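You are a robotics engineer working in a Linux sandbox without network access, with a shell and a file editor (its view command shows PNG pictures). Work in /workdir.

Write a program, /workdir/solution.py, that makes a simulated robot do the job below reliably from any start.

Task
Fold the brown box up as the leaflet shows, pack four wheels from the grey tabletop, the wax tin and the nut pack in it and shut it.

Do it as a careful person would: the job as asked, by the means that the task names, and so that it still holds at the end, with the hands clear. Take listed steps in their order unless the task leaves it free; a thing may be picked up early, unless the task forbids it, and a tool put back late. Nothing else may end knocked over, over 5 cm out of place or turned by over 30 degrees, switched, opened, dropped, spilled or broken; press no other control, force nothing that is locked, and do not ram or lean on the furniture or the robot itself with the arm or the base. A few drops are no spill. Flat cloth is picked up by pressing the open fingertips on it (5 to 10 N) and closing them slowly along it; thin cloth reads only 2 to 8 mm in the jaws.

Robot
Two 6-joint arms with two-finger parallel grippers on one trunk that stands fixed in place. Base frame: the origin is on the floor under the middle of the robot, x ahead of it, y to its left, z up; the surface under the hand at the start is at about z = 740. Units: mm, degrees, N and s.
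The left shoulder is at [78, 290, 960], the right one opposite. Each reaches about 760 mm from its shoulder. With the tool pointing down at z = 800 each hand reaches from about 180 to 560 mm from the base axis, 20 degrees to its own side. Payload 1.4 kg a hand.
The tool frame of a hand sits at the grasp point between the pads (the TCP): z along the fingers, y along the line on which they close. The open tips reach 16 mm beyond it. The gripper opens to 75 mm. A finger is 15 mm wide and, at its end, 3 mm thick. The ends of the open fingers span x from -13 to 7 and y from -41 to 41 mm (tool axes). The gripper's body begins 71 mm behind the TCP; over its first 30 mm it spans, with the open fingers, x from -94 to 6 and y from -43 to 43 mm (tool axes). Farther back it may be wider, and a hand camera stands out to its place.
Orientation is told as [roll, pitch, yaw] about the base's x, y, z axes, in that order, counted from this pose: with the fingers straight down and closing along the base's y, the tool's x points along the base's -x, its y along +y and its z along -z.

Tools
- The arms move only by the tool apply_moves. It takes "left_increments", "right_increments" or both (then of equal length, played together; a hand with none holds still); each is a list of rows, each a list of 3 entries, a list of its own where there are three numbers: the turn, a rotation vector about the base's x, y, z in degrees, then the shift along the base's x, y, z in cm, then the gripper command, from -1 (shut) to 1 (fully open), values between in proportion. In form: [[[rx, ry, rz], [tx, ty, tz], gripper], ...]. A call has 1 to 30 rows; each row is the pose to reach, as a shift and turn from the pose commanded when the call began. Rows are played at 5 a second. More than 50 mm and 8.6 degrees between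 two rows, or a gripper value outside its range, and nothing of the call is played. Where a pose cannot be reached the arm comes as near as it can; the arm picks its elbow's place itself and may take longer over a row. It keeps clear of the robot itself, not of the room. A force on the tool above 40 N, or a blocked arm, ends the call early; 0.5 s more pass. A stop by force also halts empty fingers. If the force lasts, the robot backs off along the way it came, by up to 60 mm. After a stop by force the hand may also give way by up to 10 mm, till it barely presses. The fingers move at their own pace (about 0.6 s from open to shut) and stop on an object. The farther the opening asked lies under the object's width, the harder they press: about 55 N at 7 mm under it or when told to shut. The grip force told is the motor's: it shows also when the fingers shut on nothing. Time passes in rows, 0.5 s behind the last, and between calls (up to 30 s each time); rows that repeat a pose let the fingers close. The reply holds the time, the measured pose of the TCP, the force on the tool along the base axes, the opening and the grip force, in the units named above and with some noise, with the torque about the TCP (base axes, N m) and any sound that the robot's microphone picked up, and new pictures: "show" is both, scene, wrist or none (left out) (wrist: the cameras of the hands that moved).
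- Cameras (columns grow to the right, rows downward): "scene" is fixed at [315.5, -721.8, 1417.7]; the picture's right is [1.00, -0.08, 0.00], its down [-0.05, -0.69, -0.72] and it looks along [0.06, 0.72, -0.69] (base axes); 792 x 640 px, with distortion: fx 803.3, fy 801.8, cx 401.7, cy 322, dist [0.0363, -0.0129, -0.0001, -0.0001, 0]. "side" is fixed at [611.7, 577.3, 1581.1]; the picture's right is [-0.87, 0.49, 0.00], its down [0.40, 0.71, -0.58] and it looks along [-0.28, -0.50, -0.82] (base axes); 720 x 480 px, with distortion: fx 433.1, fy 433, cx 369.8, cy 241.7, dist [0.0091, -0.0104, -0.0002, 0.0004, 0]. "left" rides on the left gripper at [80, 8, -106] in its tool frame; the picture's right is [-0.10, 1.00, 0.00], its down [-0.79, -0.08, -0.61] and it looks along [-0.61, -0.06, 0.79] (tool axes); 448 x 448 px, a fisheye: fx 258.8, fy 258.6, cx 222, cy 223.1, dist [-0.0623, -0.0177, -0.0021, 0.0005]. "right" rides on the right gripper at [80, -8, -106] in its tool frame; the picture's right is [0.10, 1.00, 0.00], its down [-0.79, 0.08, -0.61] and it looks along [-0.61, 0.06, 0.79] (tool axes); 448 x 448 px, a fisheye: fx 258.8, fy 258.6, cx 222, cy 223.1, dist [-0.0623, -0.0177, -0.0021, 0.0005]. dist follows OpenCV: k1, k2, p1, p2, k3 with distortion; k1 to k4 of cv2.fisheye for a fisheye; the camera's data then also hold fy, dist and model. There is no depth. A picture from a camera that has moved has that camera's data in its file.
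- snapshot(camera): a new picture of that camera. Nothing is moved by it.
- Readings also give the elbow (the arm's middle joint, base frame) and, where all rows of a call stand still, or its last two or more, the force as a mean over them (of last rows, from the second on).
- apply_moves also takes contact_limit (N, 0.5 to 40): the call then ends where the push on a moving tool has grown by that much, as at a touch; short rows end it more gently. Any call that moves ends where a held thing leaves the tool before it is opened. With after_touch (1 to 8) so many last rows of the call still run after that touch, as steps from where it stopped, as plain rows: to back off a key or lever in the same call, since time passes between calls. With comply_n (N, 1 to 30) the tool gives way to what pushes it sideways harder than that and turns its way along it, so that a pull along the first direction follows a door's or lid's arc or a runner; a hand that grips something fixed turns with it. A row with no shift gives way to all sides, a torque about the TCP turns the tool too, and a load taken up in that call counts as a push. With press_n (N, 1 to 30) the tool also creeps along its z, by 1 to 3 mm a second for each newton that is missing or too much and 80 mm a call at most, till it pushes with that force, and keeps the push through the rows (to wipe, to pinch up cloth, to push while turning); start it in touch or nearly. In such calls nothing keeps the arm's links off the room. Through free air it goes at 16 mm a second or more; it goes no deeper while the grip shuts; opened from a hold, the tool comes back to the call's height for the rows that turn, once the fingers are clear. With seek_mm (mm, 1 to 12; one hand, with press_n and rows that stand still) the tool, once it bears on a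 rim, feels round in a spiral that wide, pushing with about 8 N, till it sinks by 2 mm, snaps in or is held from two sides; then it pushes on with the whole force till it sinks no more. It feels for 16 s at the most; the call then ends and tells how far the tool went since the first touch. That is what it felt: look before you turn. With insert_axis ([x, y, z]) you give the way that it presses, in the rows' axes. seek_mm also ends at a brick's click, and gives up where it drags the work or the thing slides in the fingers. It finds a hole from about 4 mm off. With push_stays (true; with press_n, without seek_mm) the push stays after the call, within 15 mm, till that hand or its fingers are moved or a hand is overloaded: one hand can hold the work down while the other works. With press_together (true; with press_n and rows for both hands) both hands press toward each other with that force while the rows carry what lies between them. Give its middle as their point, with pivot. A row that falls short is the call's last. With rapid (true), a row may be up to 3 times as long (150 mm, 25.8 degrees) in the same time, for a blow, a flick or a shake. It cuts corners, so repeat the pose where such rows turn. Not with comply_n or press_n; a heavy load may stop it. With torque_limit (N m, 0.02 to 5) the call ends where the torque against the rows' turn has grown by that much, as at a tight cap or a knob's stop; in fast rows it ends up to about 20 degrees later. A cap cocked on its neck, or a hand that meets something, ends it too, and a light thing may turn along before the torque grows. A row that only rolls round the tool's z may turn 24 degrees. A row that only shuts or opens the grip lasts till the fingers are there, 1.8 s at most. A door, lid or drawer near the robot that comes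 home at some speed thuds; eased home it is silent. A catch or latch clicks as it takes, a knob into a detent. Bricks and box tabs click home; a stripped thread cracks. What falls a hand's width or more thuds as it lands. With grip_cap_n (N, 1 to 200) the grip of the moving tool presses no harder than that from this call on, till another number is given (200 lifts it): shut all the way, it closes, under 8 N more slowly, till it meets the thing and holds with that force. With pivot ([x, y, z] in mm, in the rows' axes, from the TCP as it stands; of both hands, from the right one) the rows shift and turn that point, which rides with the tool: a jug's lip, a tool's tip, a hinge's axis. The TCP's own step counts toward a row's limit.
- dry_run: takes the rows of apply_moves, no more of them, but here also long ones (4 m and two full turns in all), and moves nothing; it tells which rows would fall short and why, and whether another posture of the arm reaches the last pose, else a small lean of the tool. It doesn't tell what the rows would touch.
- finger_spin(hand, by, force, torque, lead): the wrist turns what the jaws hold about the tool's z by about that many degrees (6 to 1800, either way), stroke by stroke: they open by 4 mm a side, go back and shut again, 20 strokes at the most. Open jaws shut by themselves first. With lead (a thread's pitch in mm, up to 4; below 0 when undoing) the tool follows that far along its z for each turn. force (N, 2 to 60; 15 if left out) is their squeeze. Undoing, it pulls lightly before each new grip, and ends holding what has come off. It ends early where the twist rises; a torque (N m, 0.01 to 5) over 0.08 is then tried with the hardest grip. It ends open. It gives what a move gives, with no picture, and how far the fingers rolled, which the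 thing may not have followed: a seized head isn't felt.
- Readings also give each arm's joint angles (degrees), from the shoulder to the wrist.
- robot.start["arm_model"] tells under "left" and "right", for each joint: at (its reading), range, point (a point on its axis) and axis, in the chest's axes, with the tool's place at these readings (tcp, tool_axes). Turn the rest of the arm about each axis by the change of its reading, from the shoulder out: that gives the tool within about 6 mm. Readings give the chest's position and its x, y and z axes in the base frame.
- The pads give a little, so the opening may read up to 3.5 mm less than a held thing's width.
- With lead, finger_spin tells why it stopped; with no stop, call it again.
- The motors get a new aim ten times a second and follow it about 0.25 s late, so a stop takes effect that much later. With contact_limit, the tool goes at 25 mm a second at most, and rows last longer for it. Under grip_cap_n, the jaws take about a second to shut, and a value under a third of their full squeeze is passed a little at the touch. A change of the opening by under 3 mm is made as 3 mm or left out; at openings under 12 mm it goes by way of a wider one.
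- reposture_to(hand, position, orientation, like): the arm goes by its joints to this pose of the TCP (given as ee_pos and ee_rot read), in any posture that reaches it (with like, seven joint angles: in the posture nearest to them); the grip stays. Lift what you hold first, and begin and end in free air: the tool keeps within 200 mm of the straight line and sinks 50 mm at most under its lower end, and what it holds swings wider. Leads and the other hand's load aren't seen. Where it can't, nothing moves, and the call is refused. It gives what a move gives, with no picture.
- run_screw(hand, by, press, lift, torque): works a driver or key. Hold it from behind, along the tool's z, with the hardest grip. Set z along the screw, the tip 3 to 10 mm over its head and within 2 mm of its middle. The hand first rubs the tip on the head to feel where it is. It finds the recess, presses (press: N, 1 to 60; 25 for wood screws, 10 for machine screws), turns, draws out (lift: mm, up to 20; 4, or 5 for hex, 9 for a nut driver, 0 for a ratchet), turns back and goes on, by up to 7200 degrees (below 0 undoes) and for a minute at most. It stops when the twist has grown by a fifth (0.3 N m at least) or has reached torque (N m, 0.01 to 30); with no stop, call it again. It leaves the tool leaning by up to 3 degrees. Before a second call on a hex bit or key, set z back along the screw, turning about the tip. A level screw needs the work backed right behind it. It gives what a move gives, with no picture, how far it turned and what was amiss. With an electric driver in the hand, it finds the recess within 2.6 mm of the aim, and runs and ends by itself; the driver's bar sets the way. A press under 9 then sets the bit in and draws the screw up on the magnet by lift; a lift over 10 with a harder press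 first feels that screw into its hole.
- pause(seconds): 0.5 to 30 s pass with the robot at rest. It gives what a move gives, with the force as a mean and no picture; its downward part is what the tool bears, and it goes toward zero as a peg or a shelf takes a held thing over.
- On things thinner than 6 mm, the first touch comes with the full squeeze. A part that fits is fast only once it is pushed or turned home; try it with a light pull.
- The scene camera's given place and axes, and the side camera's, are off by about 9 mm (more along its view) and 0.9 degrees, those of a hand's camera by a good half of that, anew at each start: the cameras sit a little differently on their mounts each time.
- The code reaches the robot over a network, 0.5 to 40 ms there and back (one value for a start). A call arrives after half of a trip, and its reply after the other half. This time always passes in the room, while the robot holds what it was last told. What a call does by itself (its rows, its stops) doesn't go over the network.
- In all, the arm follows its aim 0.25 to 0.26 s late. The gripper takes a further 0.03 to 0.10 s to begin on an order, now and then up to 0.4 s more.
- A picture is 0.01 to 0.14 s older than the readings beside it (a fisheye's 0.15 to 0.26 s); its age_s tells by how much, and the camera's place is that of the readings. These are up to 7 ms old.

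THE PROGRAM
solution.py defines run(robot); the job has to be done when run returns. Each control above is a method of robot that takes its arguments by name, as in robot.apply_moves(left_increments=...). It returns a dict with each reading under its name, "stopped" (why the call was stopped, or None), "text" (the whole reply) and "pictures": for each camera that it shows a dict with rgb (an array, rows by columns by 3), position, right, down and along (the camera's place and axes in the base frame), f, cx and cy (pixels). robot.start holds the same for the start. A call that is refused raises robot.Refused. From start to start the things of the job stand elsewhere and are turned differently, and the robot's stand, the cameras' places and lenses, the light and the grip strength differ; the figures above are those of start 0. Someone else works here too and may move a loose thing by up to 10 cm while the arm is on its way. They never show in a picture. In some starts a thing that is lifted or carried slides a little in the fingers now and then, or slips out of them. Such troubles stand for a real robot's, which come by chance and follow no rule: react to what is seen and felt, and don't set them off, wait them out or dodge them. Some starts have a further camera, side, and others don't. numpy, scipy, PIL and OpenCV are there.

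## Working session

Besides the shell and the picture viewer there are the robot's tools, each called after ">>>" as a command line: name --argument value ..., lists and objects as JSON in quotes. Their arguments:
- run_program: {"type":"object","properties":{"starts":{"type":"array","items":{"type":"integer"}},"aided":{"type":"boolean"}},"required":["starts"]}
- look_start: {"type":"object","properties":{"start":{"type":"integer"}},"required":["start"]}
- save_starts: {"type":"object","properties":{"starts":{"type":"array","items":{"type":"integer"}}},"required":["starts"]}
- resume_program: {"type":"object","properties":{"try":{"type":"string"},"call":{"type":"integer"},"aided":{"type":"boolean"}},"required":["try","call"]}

Start 0 reads:
time: 0.0
left_ee_pos: [301.2, 142.4, 1009.5]
left_ee_rot: [-0.5, 0.1, -0.1]
left_ft_force: [-0.1, 0.8, 0.4]
left_wrist_torque: [-0.03, -0.02, 0.02]
left_opening: 74.9
left_grip_force: 0.0
left_joint angles: [28.7, 12.0, 0.0, 84.6, 83.3, 89.5, 28.6]
left_elbow: [126.2, 263.9, 1217.9]
right_ee_pos: [323.8, -76.3, 952.8]
right_ee_rot: [0.5, 0.1, 0.2]
right_ft_force: [-0.5, -0.2, 0.3]
right_wrist_torque: [0.04, -0.01, 0.02]
right_opening: 74.9
right_grip_force: 0.3
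right_joint angles: [35.8, 24.0, 0.0, 81.7, 74.1, 89.5, 35.7]
right_elbow: [163.0, -225.1, 1200.9]
chest position: [-0.1, -0.0, 960.1]
chest axes: [[1.0, 0.0, 0.0], [0.0, 1.0, 0.0], [0.0, 0.0, 1.0]]
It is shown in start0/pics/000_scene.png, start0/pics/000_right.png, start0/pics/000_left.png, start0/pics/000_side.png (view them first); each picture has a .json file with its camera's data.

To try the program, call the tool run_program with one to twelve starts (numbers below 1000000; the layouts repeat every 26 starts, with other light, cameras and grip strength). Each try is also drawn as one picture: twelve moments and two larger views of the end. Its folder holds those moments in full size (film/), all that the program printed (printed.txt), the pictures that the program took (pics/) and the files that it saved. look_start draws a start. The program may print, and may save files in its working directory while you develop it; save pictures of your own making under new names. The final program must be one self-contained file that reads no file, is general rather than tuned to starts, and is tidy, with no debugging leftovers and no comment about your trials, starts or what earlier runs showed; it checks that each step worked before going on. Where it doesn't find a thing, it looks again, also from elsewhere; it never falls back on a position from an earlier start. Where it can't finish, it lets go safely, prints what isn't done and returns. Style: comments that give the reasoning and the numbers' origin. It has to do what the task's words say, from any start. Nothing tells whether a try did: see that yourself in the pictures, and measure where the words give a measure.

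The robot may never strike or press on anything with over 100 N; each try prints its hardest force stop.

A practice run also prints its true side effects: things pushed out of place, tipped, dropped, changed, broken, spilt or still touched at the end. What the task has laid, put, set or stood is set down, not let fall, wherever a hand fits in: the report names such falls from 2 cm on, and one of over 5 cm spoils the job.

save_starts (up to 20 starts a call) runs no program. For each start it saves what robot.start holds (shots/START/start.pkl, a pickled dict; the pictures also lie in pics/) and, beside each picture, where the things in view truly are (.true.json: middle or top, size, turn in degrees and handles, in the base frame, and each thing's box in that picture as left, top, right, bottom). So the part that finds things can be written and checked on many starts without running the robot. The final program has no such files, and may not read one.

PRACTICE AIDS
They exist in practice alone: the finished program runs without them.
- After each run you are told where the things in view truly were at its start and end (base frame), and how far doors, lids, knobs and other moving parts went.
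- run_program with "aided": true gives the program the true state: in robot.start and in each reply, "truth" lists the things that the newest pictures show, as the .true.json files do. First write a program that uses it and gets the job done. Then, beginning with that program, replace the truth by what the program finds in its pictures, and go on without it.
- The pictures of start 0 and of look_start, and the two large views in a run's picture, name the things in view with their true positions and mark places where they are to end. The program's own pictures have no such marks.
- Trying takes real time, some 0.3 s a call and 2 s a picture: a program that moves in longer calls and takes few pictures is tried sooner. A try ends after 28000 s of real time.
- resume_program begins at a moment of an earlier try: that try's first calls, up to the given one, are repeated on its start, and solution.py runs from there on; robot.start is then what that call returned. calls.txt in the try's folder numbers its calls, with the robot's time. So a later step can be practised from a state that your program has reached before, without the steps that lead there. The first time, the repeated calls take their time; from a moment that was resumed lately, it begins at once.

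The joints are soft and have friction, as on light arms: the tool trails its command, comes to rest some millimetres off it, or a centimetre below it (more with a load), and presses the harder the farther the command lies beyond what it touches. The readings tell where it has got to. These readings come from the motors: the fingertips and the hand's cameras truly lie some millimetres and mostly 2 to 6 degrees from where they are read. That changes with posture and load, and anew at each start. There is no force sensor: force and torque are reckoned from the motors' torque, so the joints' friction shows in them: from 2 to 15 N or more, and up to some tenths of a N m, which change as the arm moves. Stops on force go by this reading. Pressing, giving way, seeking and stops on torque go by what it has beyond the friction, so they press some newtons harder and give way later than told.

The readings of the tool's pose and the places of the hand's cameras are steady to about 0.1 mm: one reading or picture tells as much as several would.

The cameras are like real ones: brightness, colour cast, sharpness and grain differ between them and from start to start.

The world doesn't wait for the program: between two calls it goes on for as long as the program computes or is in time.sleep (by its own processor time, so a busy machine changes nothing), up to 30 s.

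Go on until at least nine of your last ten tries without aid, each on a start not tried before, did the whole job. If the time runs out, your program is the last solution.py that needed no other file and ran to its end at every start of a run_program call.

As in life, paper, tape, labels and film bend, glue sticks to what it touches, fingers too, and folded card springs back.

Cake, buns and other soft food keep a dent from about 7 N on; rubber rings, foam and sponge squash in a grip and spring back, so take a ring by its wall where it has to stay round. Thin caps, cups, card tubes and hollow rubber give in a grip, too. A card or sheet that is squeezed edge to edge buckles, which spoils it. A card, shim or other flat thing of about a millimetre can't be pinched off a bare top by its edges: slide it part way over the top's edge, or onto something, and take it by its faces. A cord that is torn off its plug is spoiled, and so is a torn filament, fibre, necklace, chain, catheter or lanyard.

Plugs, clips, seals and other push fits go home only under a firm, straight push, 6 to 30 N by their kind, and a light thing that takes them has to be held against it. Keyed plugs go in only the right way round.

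```bash
cd /workdir; ls -laR . | head -50; nproc; free -g; python3 -c "import sys, numpy, scipy, cv2, PIL; print(sys.version, numpy.__version__, scipy.__version__, cv2.__version__, PIL.__version__)"
```

```text
.:
total 16
drwxr-xr-x  4 agent agent 4096 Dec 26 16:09 .
drwxr-xr-x 22 root  root  4096 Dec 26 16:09 ..
drwxr-xr-x  2 agent agent 4096 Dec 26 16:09 pics
drwxr-xr-x  3 agent agent 4096 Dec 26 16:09 start0

./pics:
total 8
drwxr-xr-x 2 agent agent 4096 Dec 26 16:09 .
drwxr-xr-x 4 agent agent 4096 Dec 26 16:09 ..

./start0:
total 12
drwxr-xr-x 3 agent agent 4096 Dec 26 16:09 .
drwxr-xr-x 4 agent agent 4096 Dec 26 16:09 ..
drwxr-xr-x 2 agent agent 4096 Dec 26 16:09 pics

./start0/pics:
total 1712
drwxr-xr-x 2 agent agent   4096 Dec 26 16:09 .
drwxr-xr-x 3 agent agent   4096 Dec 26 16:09 ..
-rw-r--r-- 1 agent agent    275 Jan  1  1970 000_left.json
-rw-r--r-- 1 agent agent 274383 Jan  1  1970 000_left.png
-rw-r--r-- 1 agent agent    273 Jan  1  1970 000_right.json
-rw-r--r-- 1 agent agent 272147 Jan  1  1970 000_right.png
-rw-r--r-- 1 agent agent    275 Jan  1  1970 000_scene.json
-rw-r--r-- 1 agent agent 694242 Jan  1  1970 000_scene.png
-rw-r--r-- 1 agent agent    274 Jan  1  1970 000_side.json
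-rw-r--r-- 1 agent agent 481469 Jan  1  1970 000_side.png
2
               total        used        free      shared  buff/cache   available
Mem:               3           0           3           0           0           3
Swap:              0           0           0
3.13.15 (main, Aug  5 2026, 12:25:43) [GCC 15.3.0] 2.3.5 1.16.1 4.12.0 12.3.0
```

View /workdir/start0/pics/000_scene.png

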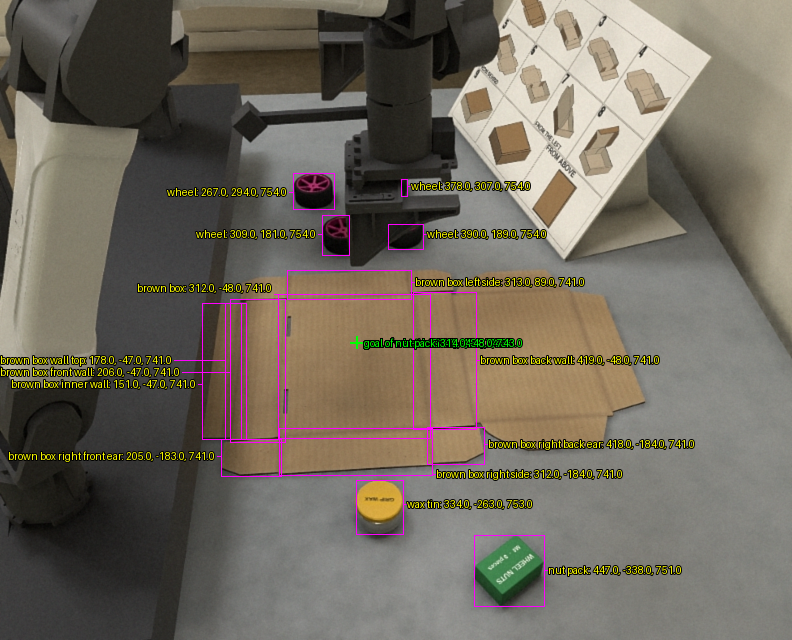

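View /workdir/start0/pics/000_side.png

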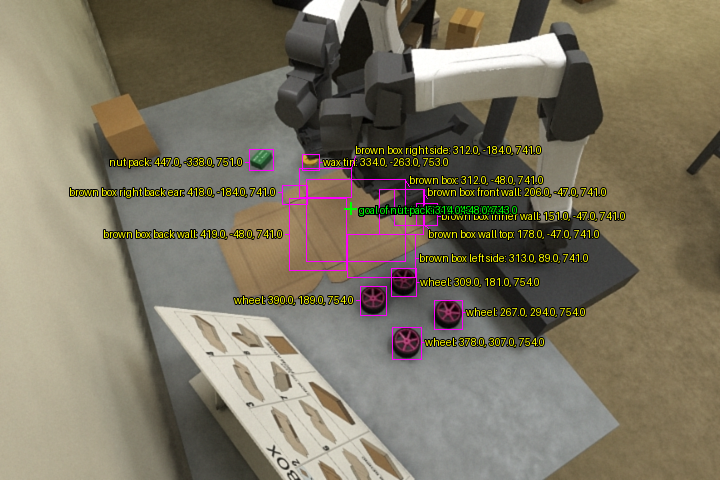

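View /workdir/start0/pics/000_left.png

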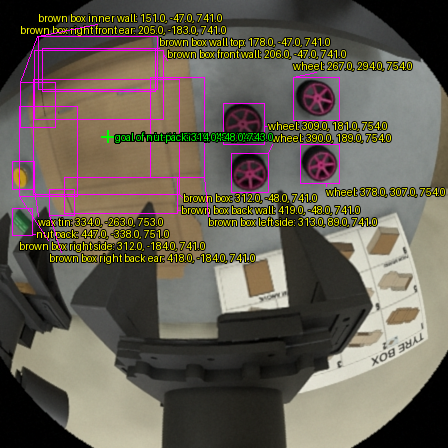

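View /workdir/start0/pics/000_right.png

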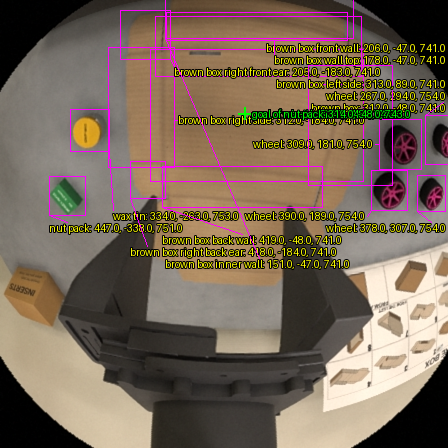

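>>> save_starts --starts '[0,1,2,3,4,5,6,7,8,9,10,11,12]'

```text
shots/0: start.pkl, pics/000_scene.true.json, pics/000_right.true.json, pics/000_left.true.json, pics/000_side.true.json
shots/1: start.pkl, pics/000_scene.true.json, pics/000_right.true.json, pics/000_left.true.json, pics/000_side.true.json
shots/2: start.pkl, pics/000_scene.true.json, pics/000_right.true.json, pics/000_left.true.json, pics/000_side.true.json
shots/3: start.pkl, pics/000_scene.true.json, pics/000_right.true.json, pics/000_left.true.json, pics/000_side.true.json
shots/4: start.pkl, pics/000_scene.true.json, pics/000_right.true.json, pics/000_left.true.json, pics/000_side.true.json
shots/5: start.pkl, pics/000_scene.true.json, pics/000_right.true.json, pics/000_left.true.json, pics/000_side.true.json
shots/6: start.pkl, pics/000_scene.true.json, pics/000_right.true.json, pics/000_left.true.json, pics/000_side.true.json
shots/7: start.pkl, pics/000_scene.true.json, pics/000_right.true.json, pics/000_left.true.json, pics/000_side.true.json
shots/8: start.pkl, pics/000_scene.true.json, pics/000_right.true.json, pics/000_left.true.json, pics/000_side.true.json
shots/9: start.pkl, pics/000_scene.true.json, pics/000_right.true.json, pics/000_left.true.json, pics/000_side.true.json
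shots/10: start.pkl, pics/000_scene.true.json, pics/000_right.true.json, pics/000_left.true.json, pics/000_side.true.json
shots/11: start.pkl, pics/000_scene.true.json, pics/000_right.true.json, pics/000_left.true.json, pics/000_side.true.json
shots/12: start.pkl, pics/000_scene.true.json, pics/000_right.true.json, pics/000_left.true.json, pics/000_side.true.json
```

```bash
cd /workdir; cat start0/pics/*.json; ls -R shots | head -40
```

```text
{"position": [221.9, 152.5, 1115.8], "right": [0.0992, 0.995, -0.0096], "down": [0.7878, -0.0727, 0.6116], "along": [0.6079, -0.0683, -0.7911], "f": 258.8, "cx": 222.0, "cy": 223.1, "fy": 258.6, "dist": [-0.0623, -0.0177, -0.0021, 0.0005], "model": "fisheye", "age_s": 0.238}{"position": [245.7, -85.1, 1057.9], "right": [-0.1004, 0.9949, 0.0096], "down": [0.7877, 0.0736, 0.6116], "along": [0.6077, 0.069, -0.7911], "f": 258.8, "cx": 222.0, "cy": 223.1, "fy": 258.6, "dist": [-0.0623, -0.0177, -0.0021, 0.0005], "model": "fisheye", "age_s": 0.238}{"position": [315.5, -721.8, 1417.7], "right": [0.9969, -0.0788, 0.0], "down": [-0.0544, -0.6884, -0.7233], "along": [0.057, 0.721, -0.6906], "f": 803.3, "cx": 401.7, "cy": 322.0, "fy": 801.8, "dist": [0.0363, -0.0129, -0.0001, -0.0001, 0], "model": "radial", "age_s": 0.107}{"position": [611.7, 577.3, 1581.1], "right": [-0.8712, 0.491, 0.0], "down": [0.4016, 0.7126, -0.5753], "along": [-0.2825, -0.5012, -0.8179], "f": 433.1, "cx": 369.8, "cy": 241.7, "fy": 433.0, "dist": [0.0091, -0.0104, -0.0002, 0.0004, 0], "model": "radial", "age_s": 0.098}shots:
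0
1
10
11
12
2
3
4
5
6
7
8
9

shots/0:
pics
start.pkl

shots/0/pics:
000_left.json
000_left.png
000_left.true.json
000_right.json
000_right.png
000_right.true.json
000_scene.json
000_scene.png
000_scene.true.json
000_side.json
000_side.png
000_side.true.json

shots/1:
pics
start.pkl

shots/1/pics:
000_left.json
000_left.png
```

>>> save_starts --starts '[13,14,15,16,17,18,19,20,21,22,23,24,25]'

```text
shots/13: start.pkl, pics/000_scene.true.json, pics/000_right.true.json, pics/000_left.true.json, pics/000_side.true.json
shots/14: start.pkl, pics/000_scene.true.json, pics/000_right.true.json, pics/000_left.true.json, pics/000_side.true.json
shots/15: start.pkl, pics/000_scene.true.json, pics/000_right.true.json, pics/000_left.true.json, pics/000_side.true.json
shots/16: start.pkl, pics/000_scene.true.json, pics/000_right.true.json, pics/000_left.true.json, pics/000_side.true.json
shots/17: start.pkl, pics/000_scene.true.json, pics/000_right.true.json, pics/000_left.true.json, pics/000_side.true.json
shots/18: start.pkl, pics/000_scene.true.json, pics/000_right.true.json, pics/000_left.true.json, pics/000_side.true.json
shots/19: start.pkl, pics/000_scene.true.json, pics/000_right.true.json, pics/000_left.true.json, pics/000_side.true.json
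shots/20: start.pkl, pics/000_scene.true.json, pics/000_right.true.json, pics/000_left.true.json, pics/000_side.true.json
shots/21: start.pkl, pics/000_scene.true.json, pics/000_right.true.json, pics/000_left.true.json, pics/000_side.true.json
shots/22: start.pkl, pics/000_scene.true.json, pics/000_right.true.json, pics/000_left.true.json, pics/000_side.true.json
shots/23: start.pkl, pics/000_scene.true.json, pics/000_right.true.json, pics/000_left.true.json, pics/000_side.true.json
shots/24: start.pkl, pics/000_scene.true.json, pics/000_right.true.json, pics/000_left.true.json, pics/000_side.true.json
shots/25: start.pkl, pics/000_scene.true.json, pics/000_right.true.json, pics/000_left.true.json, pics/000_side.true.json
```

```bash
cd /workdir; python3 -c "
import json,pickle
for c in ['scene','right']:
  d=json.load(open('shots/0/pics/000_%s.true.json'%c))
  print(type(d))
  for t in (d if isinstance(d,list) else d.items()): print(t)
s=pickle.load(open('shots/0/start.pkl','rb'))
for k,v in s.items():
    if k!='pictures': print(k,':',v)
print({k:(v.keys()) for k,v in s['pictures'].items()})
"
```

```text
<class 'dict'>
('time_s', 0.0)
('things', [{'name': 'brown box', 'centre': [312.0, -48.0, 741.0], 'size': [223.0, 163.0, 3.0], 'yaw': -90.0, 'tilt': 0, 'foot_top_z': [740.0, 743.0], 'box': [278, 294, 430, 438]}, {'name': 'wheel', 'centre': [309.0, 181.0, 754.0], 'size': [57.0, 57.0, 27.0], 'yaw': -95.0, 'tilt': 0, 'foot_top_z': [740.0, 767.0], 'box': [322, 215, 349, 255]}, {'name': 'brown box inside', 'top': [314.0, -48.0, 743.0], 'size': [196.0, 126.0], 'yaw': -90.0}, {'name': 'wheel', 'centre': [390.0, 189.0, 754.0], 'size': [57.0, 57.0, 27.0], 'yaw': -74.0, 'tilt': 0, 'foot_top_z': [740.0, 767.0], 'box': [388, 224, 423, 249]}, {'name': 'wheel', 'centre': [267.0,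 294.0, 754.0], 'size': [57.0, 57.0, 27.0], 'yaw': -56.0, 'tilt': 0, 'foot_top_z': [740.0, 767.0], 'box': [293, 173, 334, 209]}, {'name': 'wheel', 'centre': [378.0, 307.0, 754.0], 'size': [57.0, 57.0, 27.0], 'yaw': -37.0, 'tilt': 0, 'foot_top_z': [740.0, 767.0], 'box': [401, 179, 407, 196]}, {'name': 'wax tin', 'centre': [334.0, -263.0, 753.0], 'size': [45.0, 45.0, 26.0], 'yaw': 174.0, 'tilt': 0, 'foot_top_z': [740.0, 766.0], 'box': [356, 480, 403, 534]}, {'name': 'nut pack', 'centre': [447.0, -338.0, 751.0], 'size': [52.0, 36.0, 22.0], 'yaw': -146.0, 'tilt': 0, 'foot_top_z': [740.0, 762.0], 'box': [474, 535, 544, 606]}, {'name': 'brown box back wall', 'centre': [419.0, -48.0, 741.0], 'moves': 'turns', 'axis': [0.0, -1.0, 0.0], 'pivot': [394.0, -48.0, 741.0], 'now': -0.0, 'shut_open': [90.0, 0.0], 'box': [413, 292, 476, 429]}, {'name': 'brown box right side', 'centre': [312.0, -184.0, 741.0], 'moves': 'turns', 'axis': [-1.0, 0.0, 0.0], 'pivot': [312.0, -159.0, 741.0], 'now': 0.0, 'shut_open': [90.0, 0.0], 'box': [279, 428, 432, 475]}, {'name': 'brown box front wall', 'centre': [206.0, -47.0, 741.0], 'moves': 'turns', 'axis': [0.0, 1.0, 0.0], 'pivot': [231.0, -47.0, 741.0], 'now': -0.0, 'shut_open': [90.0, 0.0], 'box': [230, 299, 285, 442]}, {'name': 'brown box right back ear', 'centre': [418.0, -184.0, 741.0], 'handles': [[439.0, -180.0, 741.0]], 'moves': 'turns', 'axis': [0.0, -1.0, 0.0], 'pivot': [390.0, -184.0, 741.0], 'now': 0.0, 'shut_open': [90.0, 0.0], 'box': [427, 427, 484, 464]}, {'name': 'brown box wall top', 'centre': [178.0, -47.0, 741.0], 'moves': 'turns', 'axis': [0.0, 1.0, 0.0], 'pivot': [182.0, -47.0, 741.0], 'now': -0.0, 'shut_open': [90.0, 0.0], 'box': [225, 303, 246, 439]}, {'name': 'brown box right front ear', 'centre': [205.0, -183.0, 741.0], 'handles':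 [[182.0, -179.0, 741.0]], 'moves': 'turns', 'axis': [0.0, 1.0, 0.0], 'pivot': [234.0, -184.0, 741.0], 'now': -0.0, 'shut_open': [90.0, 0.0], 'box': [221, 439, 281, 476]}, {'name': 'brown box left side', 'centre': [313.0, 89.0, 741.0], 'moves': 'turns', 'axis': [1.0, 0.0, 0.0], 'pivot': [313.0, 64.0, 741.0], 'now': 0.0, 'shut_open': [90.0, 0.0], 'box': [287, 270, 411, 299]}, {'name': 'brown box inner wall', 'centre': [151.0, -47.0, 741.0], 'handles': [[135.0, -47.0, 741.0]], 'moves': 'turns', 'axis': [0.0, 1.0, 0.0], 'pivot': [175.0, -47.0, 741.0], 'now': -0.0, 'shut_open': [90.0, 0.0], 'box': [202, 303, 241, 439]}])
<class 'dict'>
('time_s', 0.0)
('things', [{'name': 'brown box', 'centre': [312.0, -48.0, 741.0], 'size': [223.0, 163.0, 3.0], 'yaw': -90.0, 'tilt': 0, 'foot_top_z': [740.0, 743.0], 'box': [150, 49, 363, 181]}, {'name': 'wheel', 'centre': [309.0, 181.0, 754.0], 'size': [57.0, 57.0, 27.0], 'yaw': -95.0, 'tilt': 0, 'foot_top_z': [740.0, 767.0], 'box': [379, 119, 421, 169]}, {'name': 'brown box inside', 'top': [314.0, -48.0, 743.0], 'size': [196.0, 126.0], 'yaw': -90.0}, {'name': 'wheel', 'centre': [390.0, 189.0, 754.0], 'size': [57.0, 57.0, 27.0], 'yaw': -74.0, 'tilt': 0, 'foot_top_z': [740.0, 767.0], 'box': [371, 170, 407, 210]}, {'name': 'wheel', 'centre': [267.0, 294.0, 754.0], 'size': [57.0, 57.0, 27.0], 'yaw': -56.0, 'tilt': 0, 'foot_top_z': [740.0, 767.0], 'box': [425, 115, 461, 164]}, {'name': 'wheel', 'centre': [378.0, 307.0, 754.0], 'size': [57.0, 57.0, 27.0], 'yaw': -37.0, 'tilt': 0, 'foot_top_z': [740.0, 767.0], 'box': [417, 175, 445, 211]}, {'name': 'wax tin', 'centre': [334.0, -263.0, 753.0], 'size': [45.0, 45.0, 26.0], 'yaw': 174.0, 'tilt': 0, 'foot_top_z': [740.0, 766.0], 'box': [70, 109, 109, 151]}, {'name': 'nut pack', 'centre': [447.0, -338.0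, 751.0], 'size': [52.0, 36.0, 22.0], 'yaw': -146.0, 'tilt': 0, 'foot_top_z': [740.0, 762.0], 'box': [49, 176, 85, 215]}, {'name': 'brown box back wall', 'centre': [419.0, -48.0, 741.0], 'moves': 'turns', 'axis': [0.0, -1.0, 0.0], 'pivot': [394.0, -48.0, 741.0], 'now': -0.0, 'shut_open': [90.0, 0.0], 'box': [162, 166, 322, 207]}, {'name': 'brown box right side', 'centre': [312.0, -184.0, 741.0], 'moves': 'turns', 'axis': [-1.0, 0.0, 0.0], 'pivot': [312.0, -159.0, 741.0], 'now': 0.0, 'shut_open': [90.0, 0.0], 'box': [108, 47, 174, 167]}, {'name': 'brown box front wall', 'centre': [206.0, -47.0, 741.0], 'moves': 'turns', 'axis': [0.0, 1.0, 0.0], 'pivot': [231.0, -47.0, 741.0], 'now': -0.0, 'shut_open': [90.0, 0.0], 'box': [155, 16, 361, 76]}, {'name': 'brown box right back ear', 'centre': [418.0, -184.0, 741.0], 'handles': [[439.0, -180.0, 741.0]], 'moves': 'turns', 'axis': [0.0, -1.0, 0.0], 'pivot': [390.0, -184.0, 741.0], 'now': 0.0, 'shut_open': [90.0, 0.0], 'box': [130, 161, 165, 198]}, {'name': 'brown box wall top', 'centre': [178.0, -47.0, 741.0], 'moves': 'turns', 'axis': [0.0, 1.0, 0.0], 'pivot': [182.0, -47.0, 741.0], 'now': -0.0, 'shut_open': [90.0, 0.0], 'box': [166, 12, 347, 40]}, {'name': 'brown box right front ear', 'centre': [205.0, -183.0, 741.0], 'handles': [[182.0, -179.0, 741.0]], 'moves': 'turns', 'axis': [0.0, 1.0, 0.0], 'pivot': [234.0, -184.0, 741.0], 'now': -0.0, 'shut_open': [90.0, 0.0], 'box': [120, 10, 170, 59]}, {'name': 'brown box left side', 'centre': [313.0, 89.0, 741.0], 'moves': 'turns', 'axis': [1.0, 0.0, 0.0], 'pivot': [313.0, 64.0, 741.0], 'now': 0.0, 'shut_open': [90.0, 0.0], 'box': [308, 65, 392, 185]}, {'name': 'brown box inner wall', 'centre': [151.0, -47.0, 741.0], 'handles': [[135.0, -47.0, 741.0]], 'moves': 'turns', 'axis': [0.0,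 1.0, 0.0], 'pivot': [175.0, -47.0, 741.0], 'now': -0.0, 'shut_open': [90.0, 0.0], 'box': [165, -4, 353, 38]}])
stopped : None
text : time: 0.0
left_ee_pos: [301.2, 142.4, 1009.5]
left_ee_rot: [-0.5, 0.1, -0.1]
left_ft_force: [-0.1, 0.8, 0.4]
left_wrist_torque: [-0.03, -0.02, 0.02]
left_opening: 74.9
left_grip_force: 0.0
left_joint angles: [28.7, 12.0, 0.0, 84.6, 83.3, 89.5, 28.6]
left_elbow: [126.2, 263.9, 1217.9]
right_ee_pos: [323.8, -76.3, 952.8]
right_ee_rot: [0.5, 0.1, 0.2]
right_ft_force: [-0.5, -0.2, 0.3]
right_wrist_torque: [0.04, -0.01, 0.02]
right_opening: 74.9
right_grip_force: 0.3
right_joint angles: [35.8, 24.0, 0.0, 81.7, 74.1, 89.5, 35.7]
right_elbow: [163.0, -225.1, 1200.9]
chest position: [-0.1, -0.0, 960.1]
chest axes: [[1.0, 0.0, 0.0], [0.0, 1.0, 0.0], [0.0, 0.0, 1.0]]
time : 0.0
left_ee_pos : [301.2, 142.4, 1009.5]
left_ee_rot : [-0.5, 0.1, -0.1]
left_ft_force : [-0.1, 0.8, 0.4]
left_wrist_torque : [-0.03, -0.02, 0.02]
left_opening : 74.9
left_grip_force : 0.0
left_joint angles : [28.7, 12.0, 0.0, 84.6, 83.3, 89.5, 28.6]
left_elbow : [126.2, 263.9, 1217.9]
right_ee_pos : [323.8, -76.3, 952.8]
right_ee_rot : [0.5, 0.1, 0.2]
right_ft_force : [-0.5, -0.2, 0.3]
right_wrist_torque : [0.04, -0.01, 0.02]
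right_opening : 74.9
right_grip_force : 0.3
right_joint angles : [35.8, 24.0, 0.0, 81.7, 74.1, 89.5, 35.7]
right_elbow : [163.0, -225.1, 1200.9]
chest position : [-0.1, -0.0, 960.1]
chest axes : [[1.0, 0.0, 0.0], [0.0, 1.0, 0.0], [0.0, 0.0, 1.0]]
arm_model : {'left': {'at': [28.7, 11.99, 0.0, 84.56, 83.27, 89.48, 28.61], 'range': [[-148.0, 173.0], [-88.0, 118.0], [0.0, 0.0], [2.0, 175.0], [-88.0, 88.0], [2.0, 178.0], [-118.0, 118.0]], 'point': [[60.0, 300.0, -40.9], [77.5, 290.4, 0.0], [77.5, 290.4, 0.0], [125.6, 264.0, 258.2], [345.1, 143.9, 289.9], [380.0, 124.8, 216.0], [345.3, 143.4, 180.6]], 'axis': [[0.0, 0.0, -1.0], [0.4803, 0.8771, 0.0], [0.0, 0.0, 0.0], [0.4803, 0.8771, 0.0], [0.4803, 0.8771, 0.0], [0.8771, -0.4803, 0.0031], [0.0017, 0.0094, 1.0]], 'slides': [False, False, False, False, False, False, False], 'tcp': [301.1, 142.3, 49.7], 'tool_axes': [[-1.0, 0.0016, 0.0016], [0.0016, 1.0, -0.0094], [-0.0017, -0.0094, -1.0]]}, 'right': {'at': [35.83, 23.98, 0.0, 81.67, 74.11, 89.52, 35.67], 'range': [[-148.0, 173.0], [-88.0, 118.0], [0.0, 0.0], [2.0, 175.0], [-88.0, 88.0], [2.0, 178.0], [-118.0, 118.0]], 'point': [[60.0, -300.0, -40.9], [76.2, -288.3, 0.0], [76.2, -288.3, 0.0], [163.2, -225.5, 241.2], [367.6, -77.9, 232.9], [399.9, -54.6, 159.0], [367.8, -77.4, 123.6]], 'axis': [[0.0, 0.0, 1.0], [-0.5854, 0.8108, 0.0], [0.0, 0.0, 0.0], [-0.5854, 0.8108, 0.0], [-0.5854, 0.8108, 0.0], [-0.8107, -0.5854, -0.0041], [-0.0015, 0.0092, -1.0]], 'slides': [False, False, False, False, False, False, False], 'tcp': [323.6, -76.3, -7.3], 'tool_axes': [[-1.0, -0.0028, 0.0015], [-0.0027, 1.0, 0.0092], [-0.0015, 0.0092, -1.0]]}}
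{'scene': dict_keys(['position', 'right', 'down', 'along', 'f', 'cx', 'cy', 'fy', 'dist', 'model', 'age_s', 'rgb']), 'right': dict_keys(['position', 'right', 'down', 'along', 'f', 'cx', 'cy', 'fy', 'dist', 'model', 'age_s', 'rgb']), 'left': dict_keys(['position', 'right', 'down', 'along', 'f', 'cx', 'cy', 'fy', 'dist', 'model', 'age_s', 'rgb']), 'side': dict_keys(['position', 'right', 'down', 'along', 'f', 'cx', 'cy', 'fy', 'dist', 'model', 'age_s', 'rgb'])}
```

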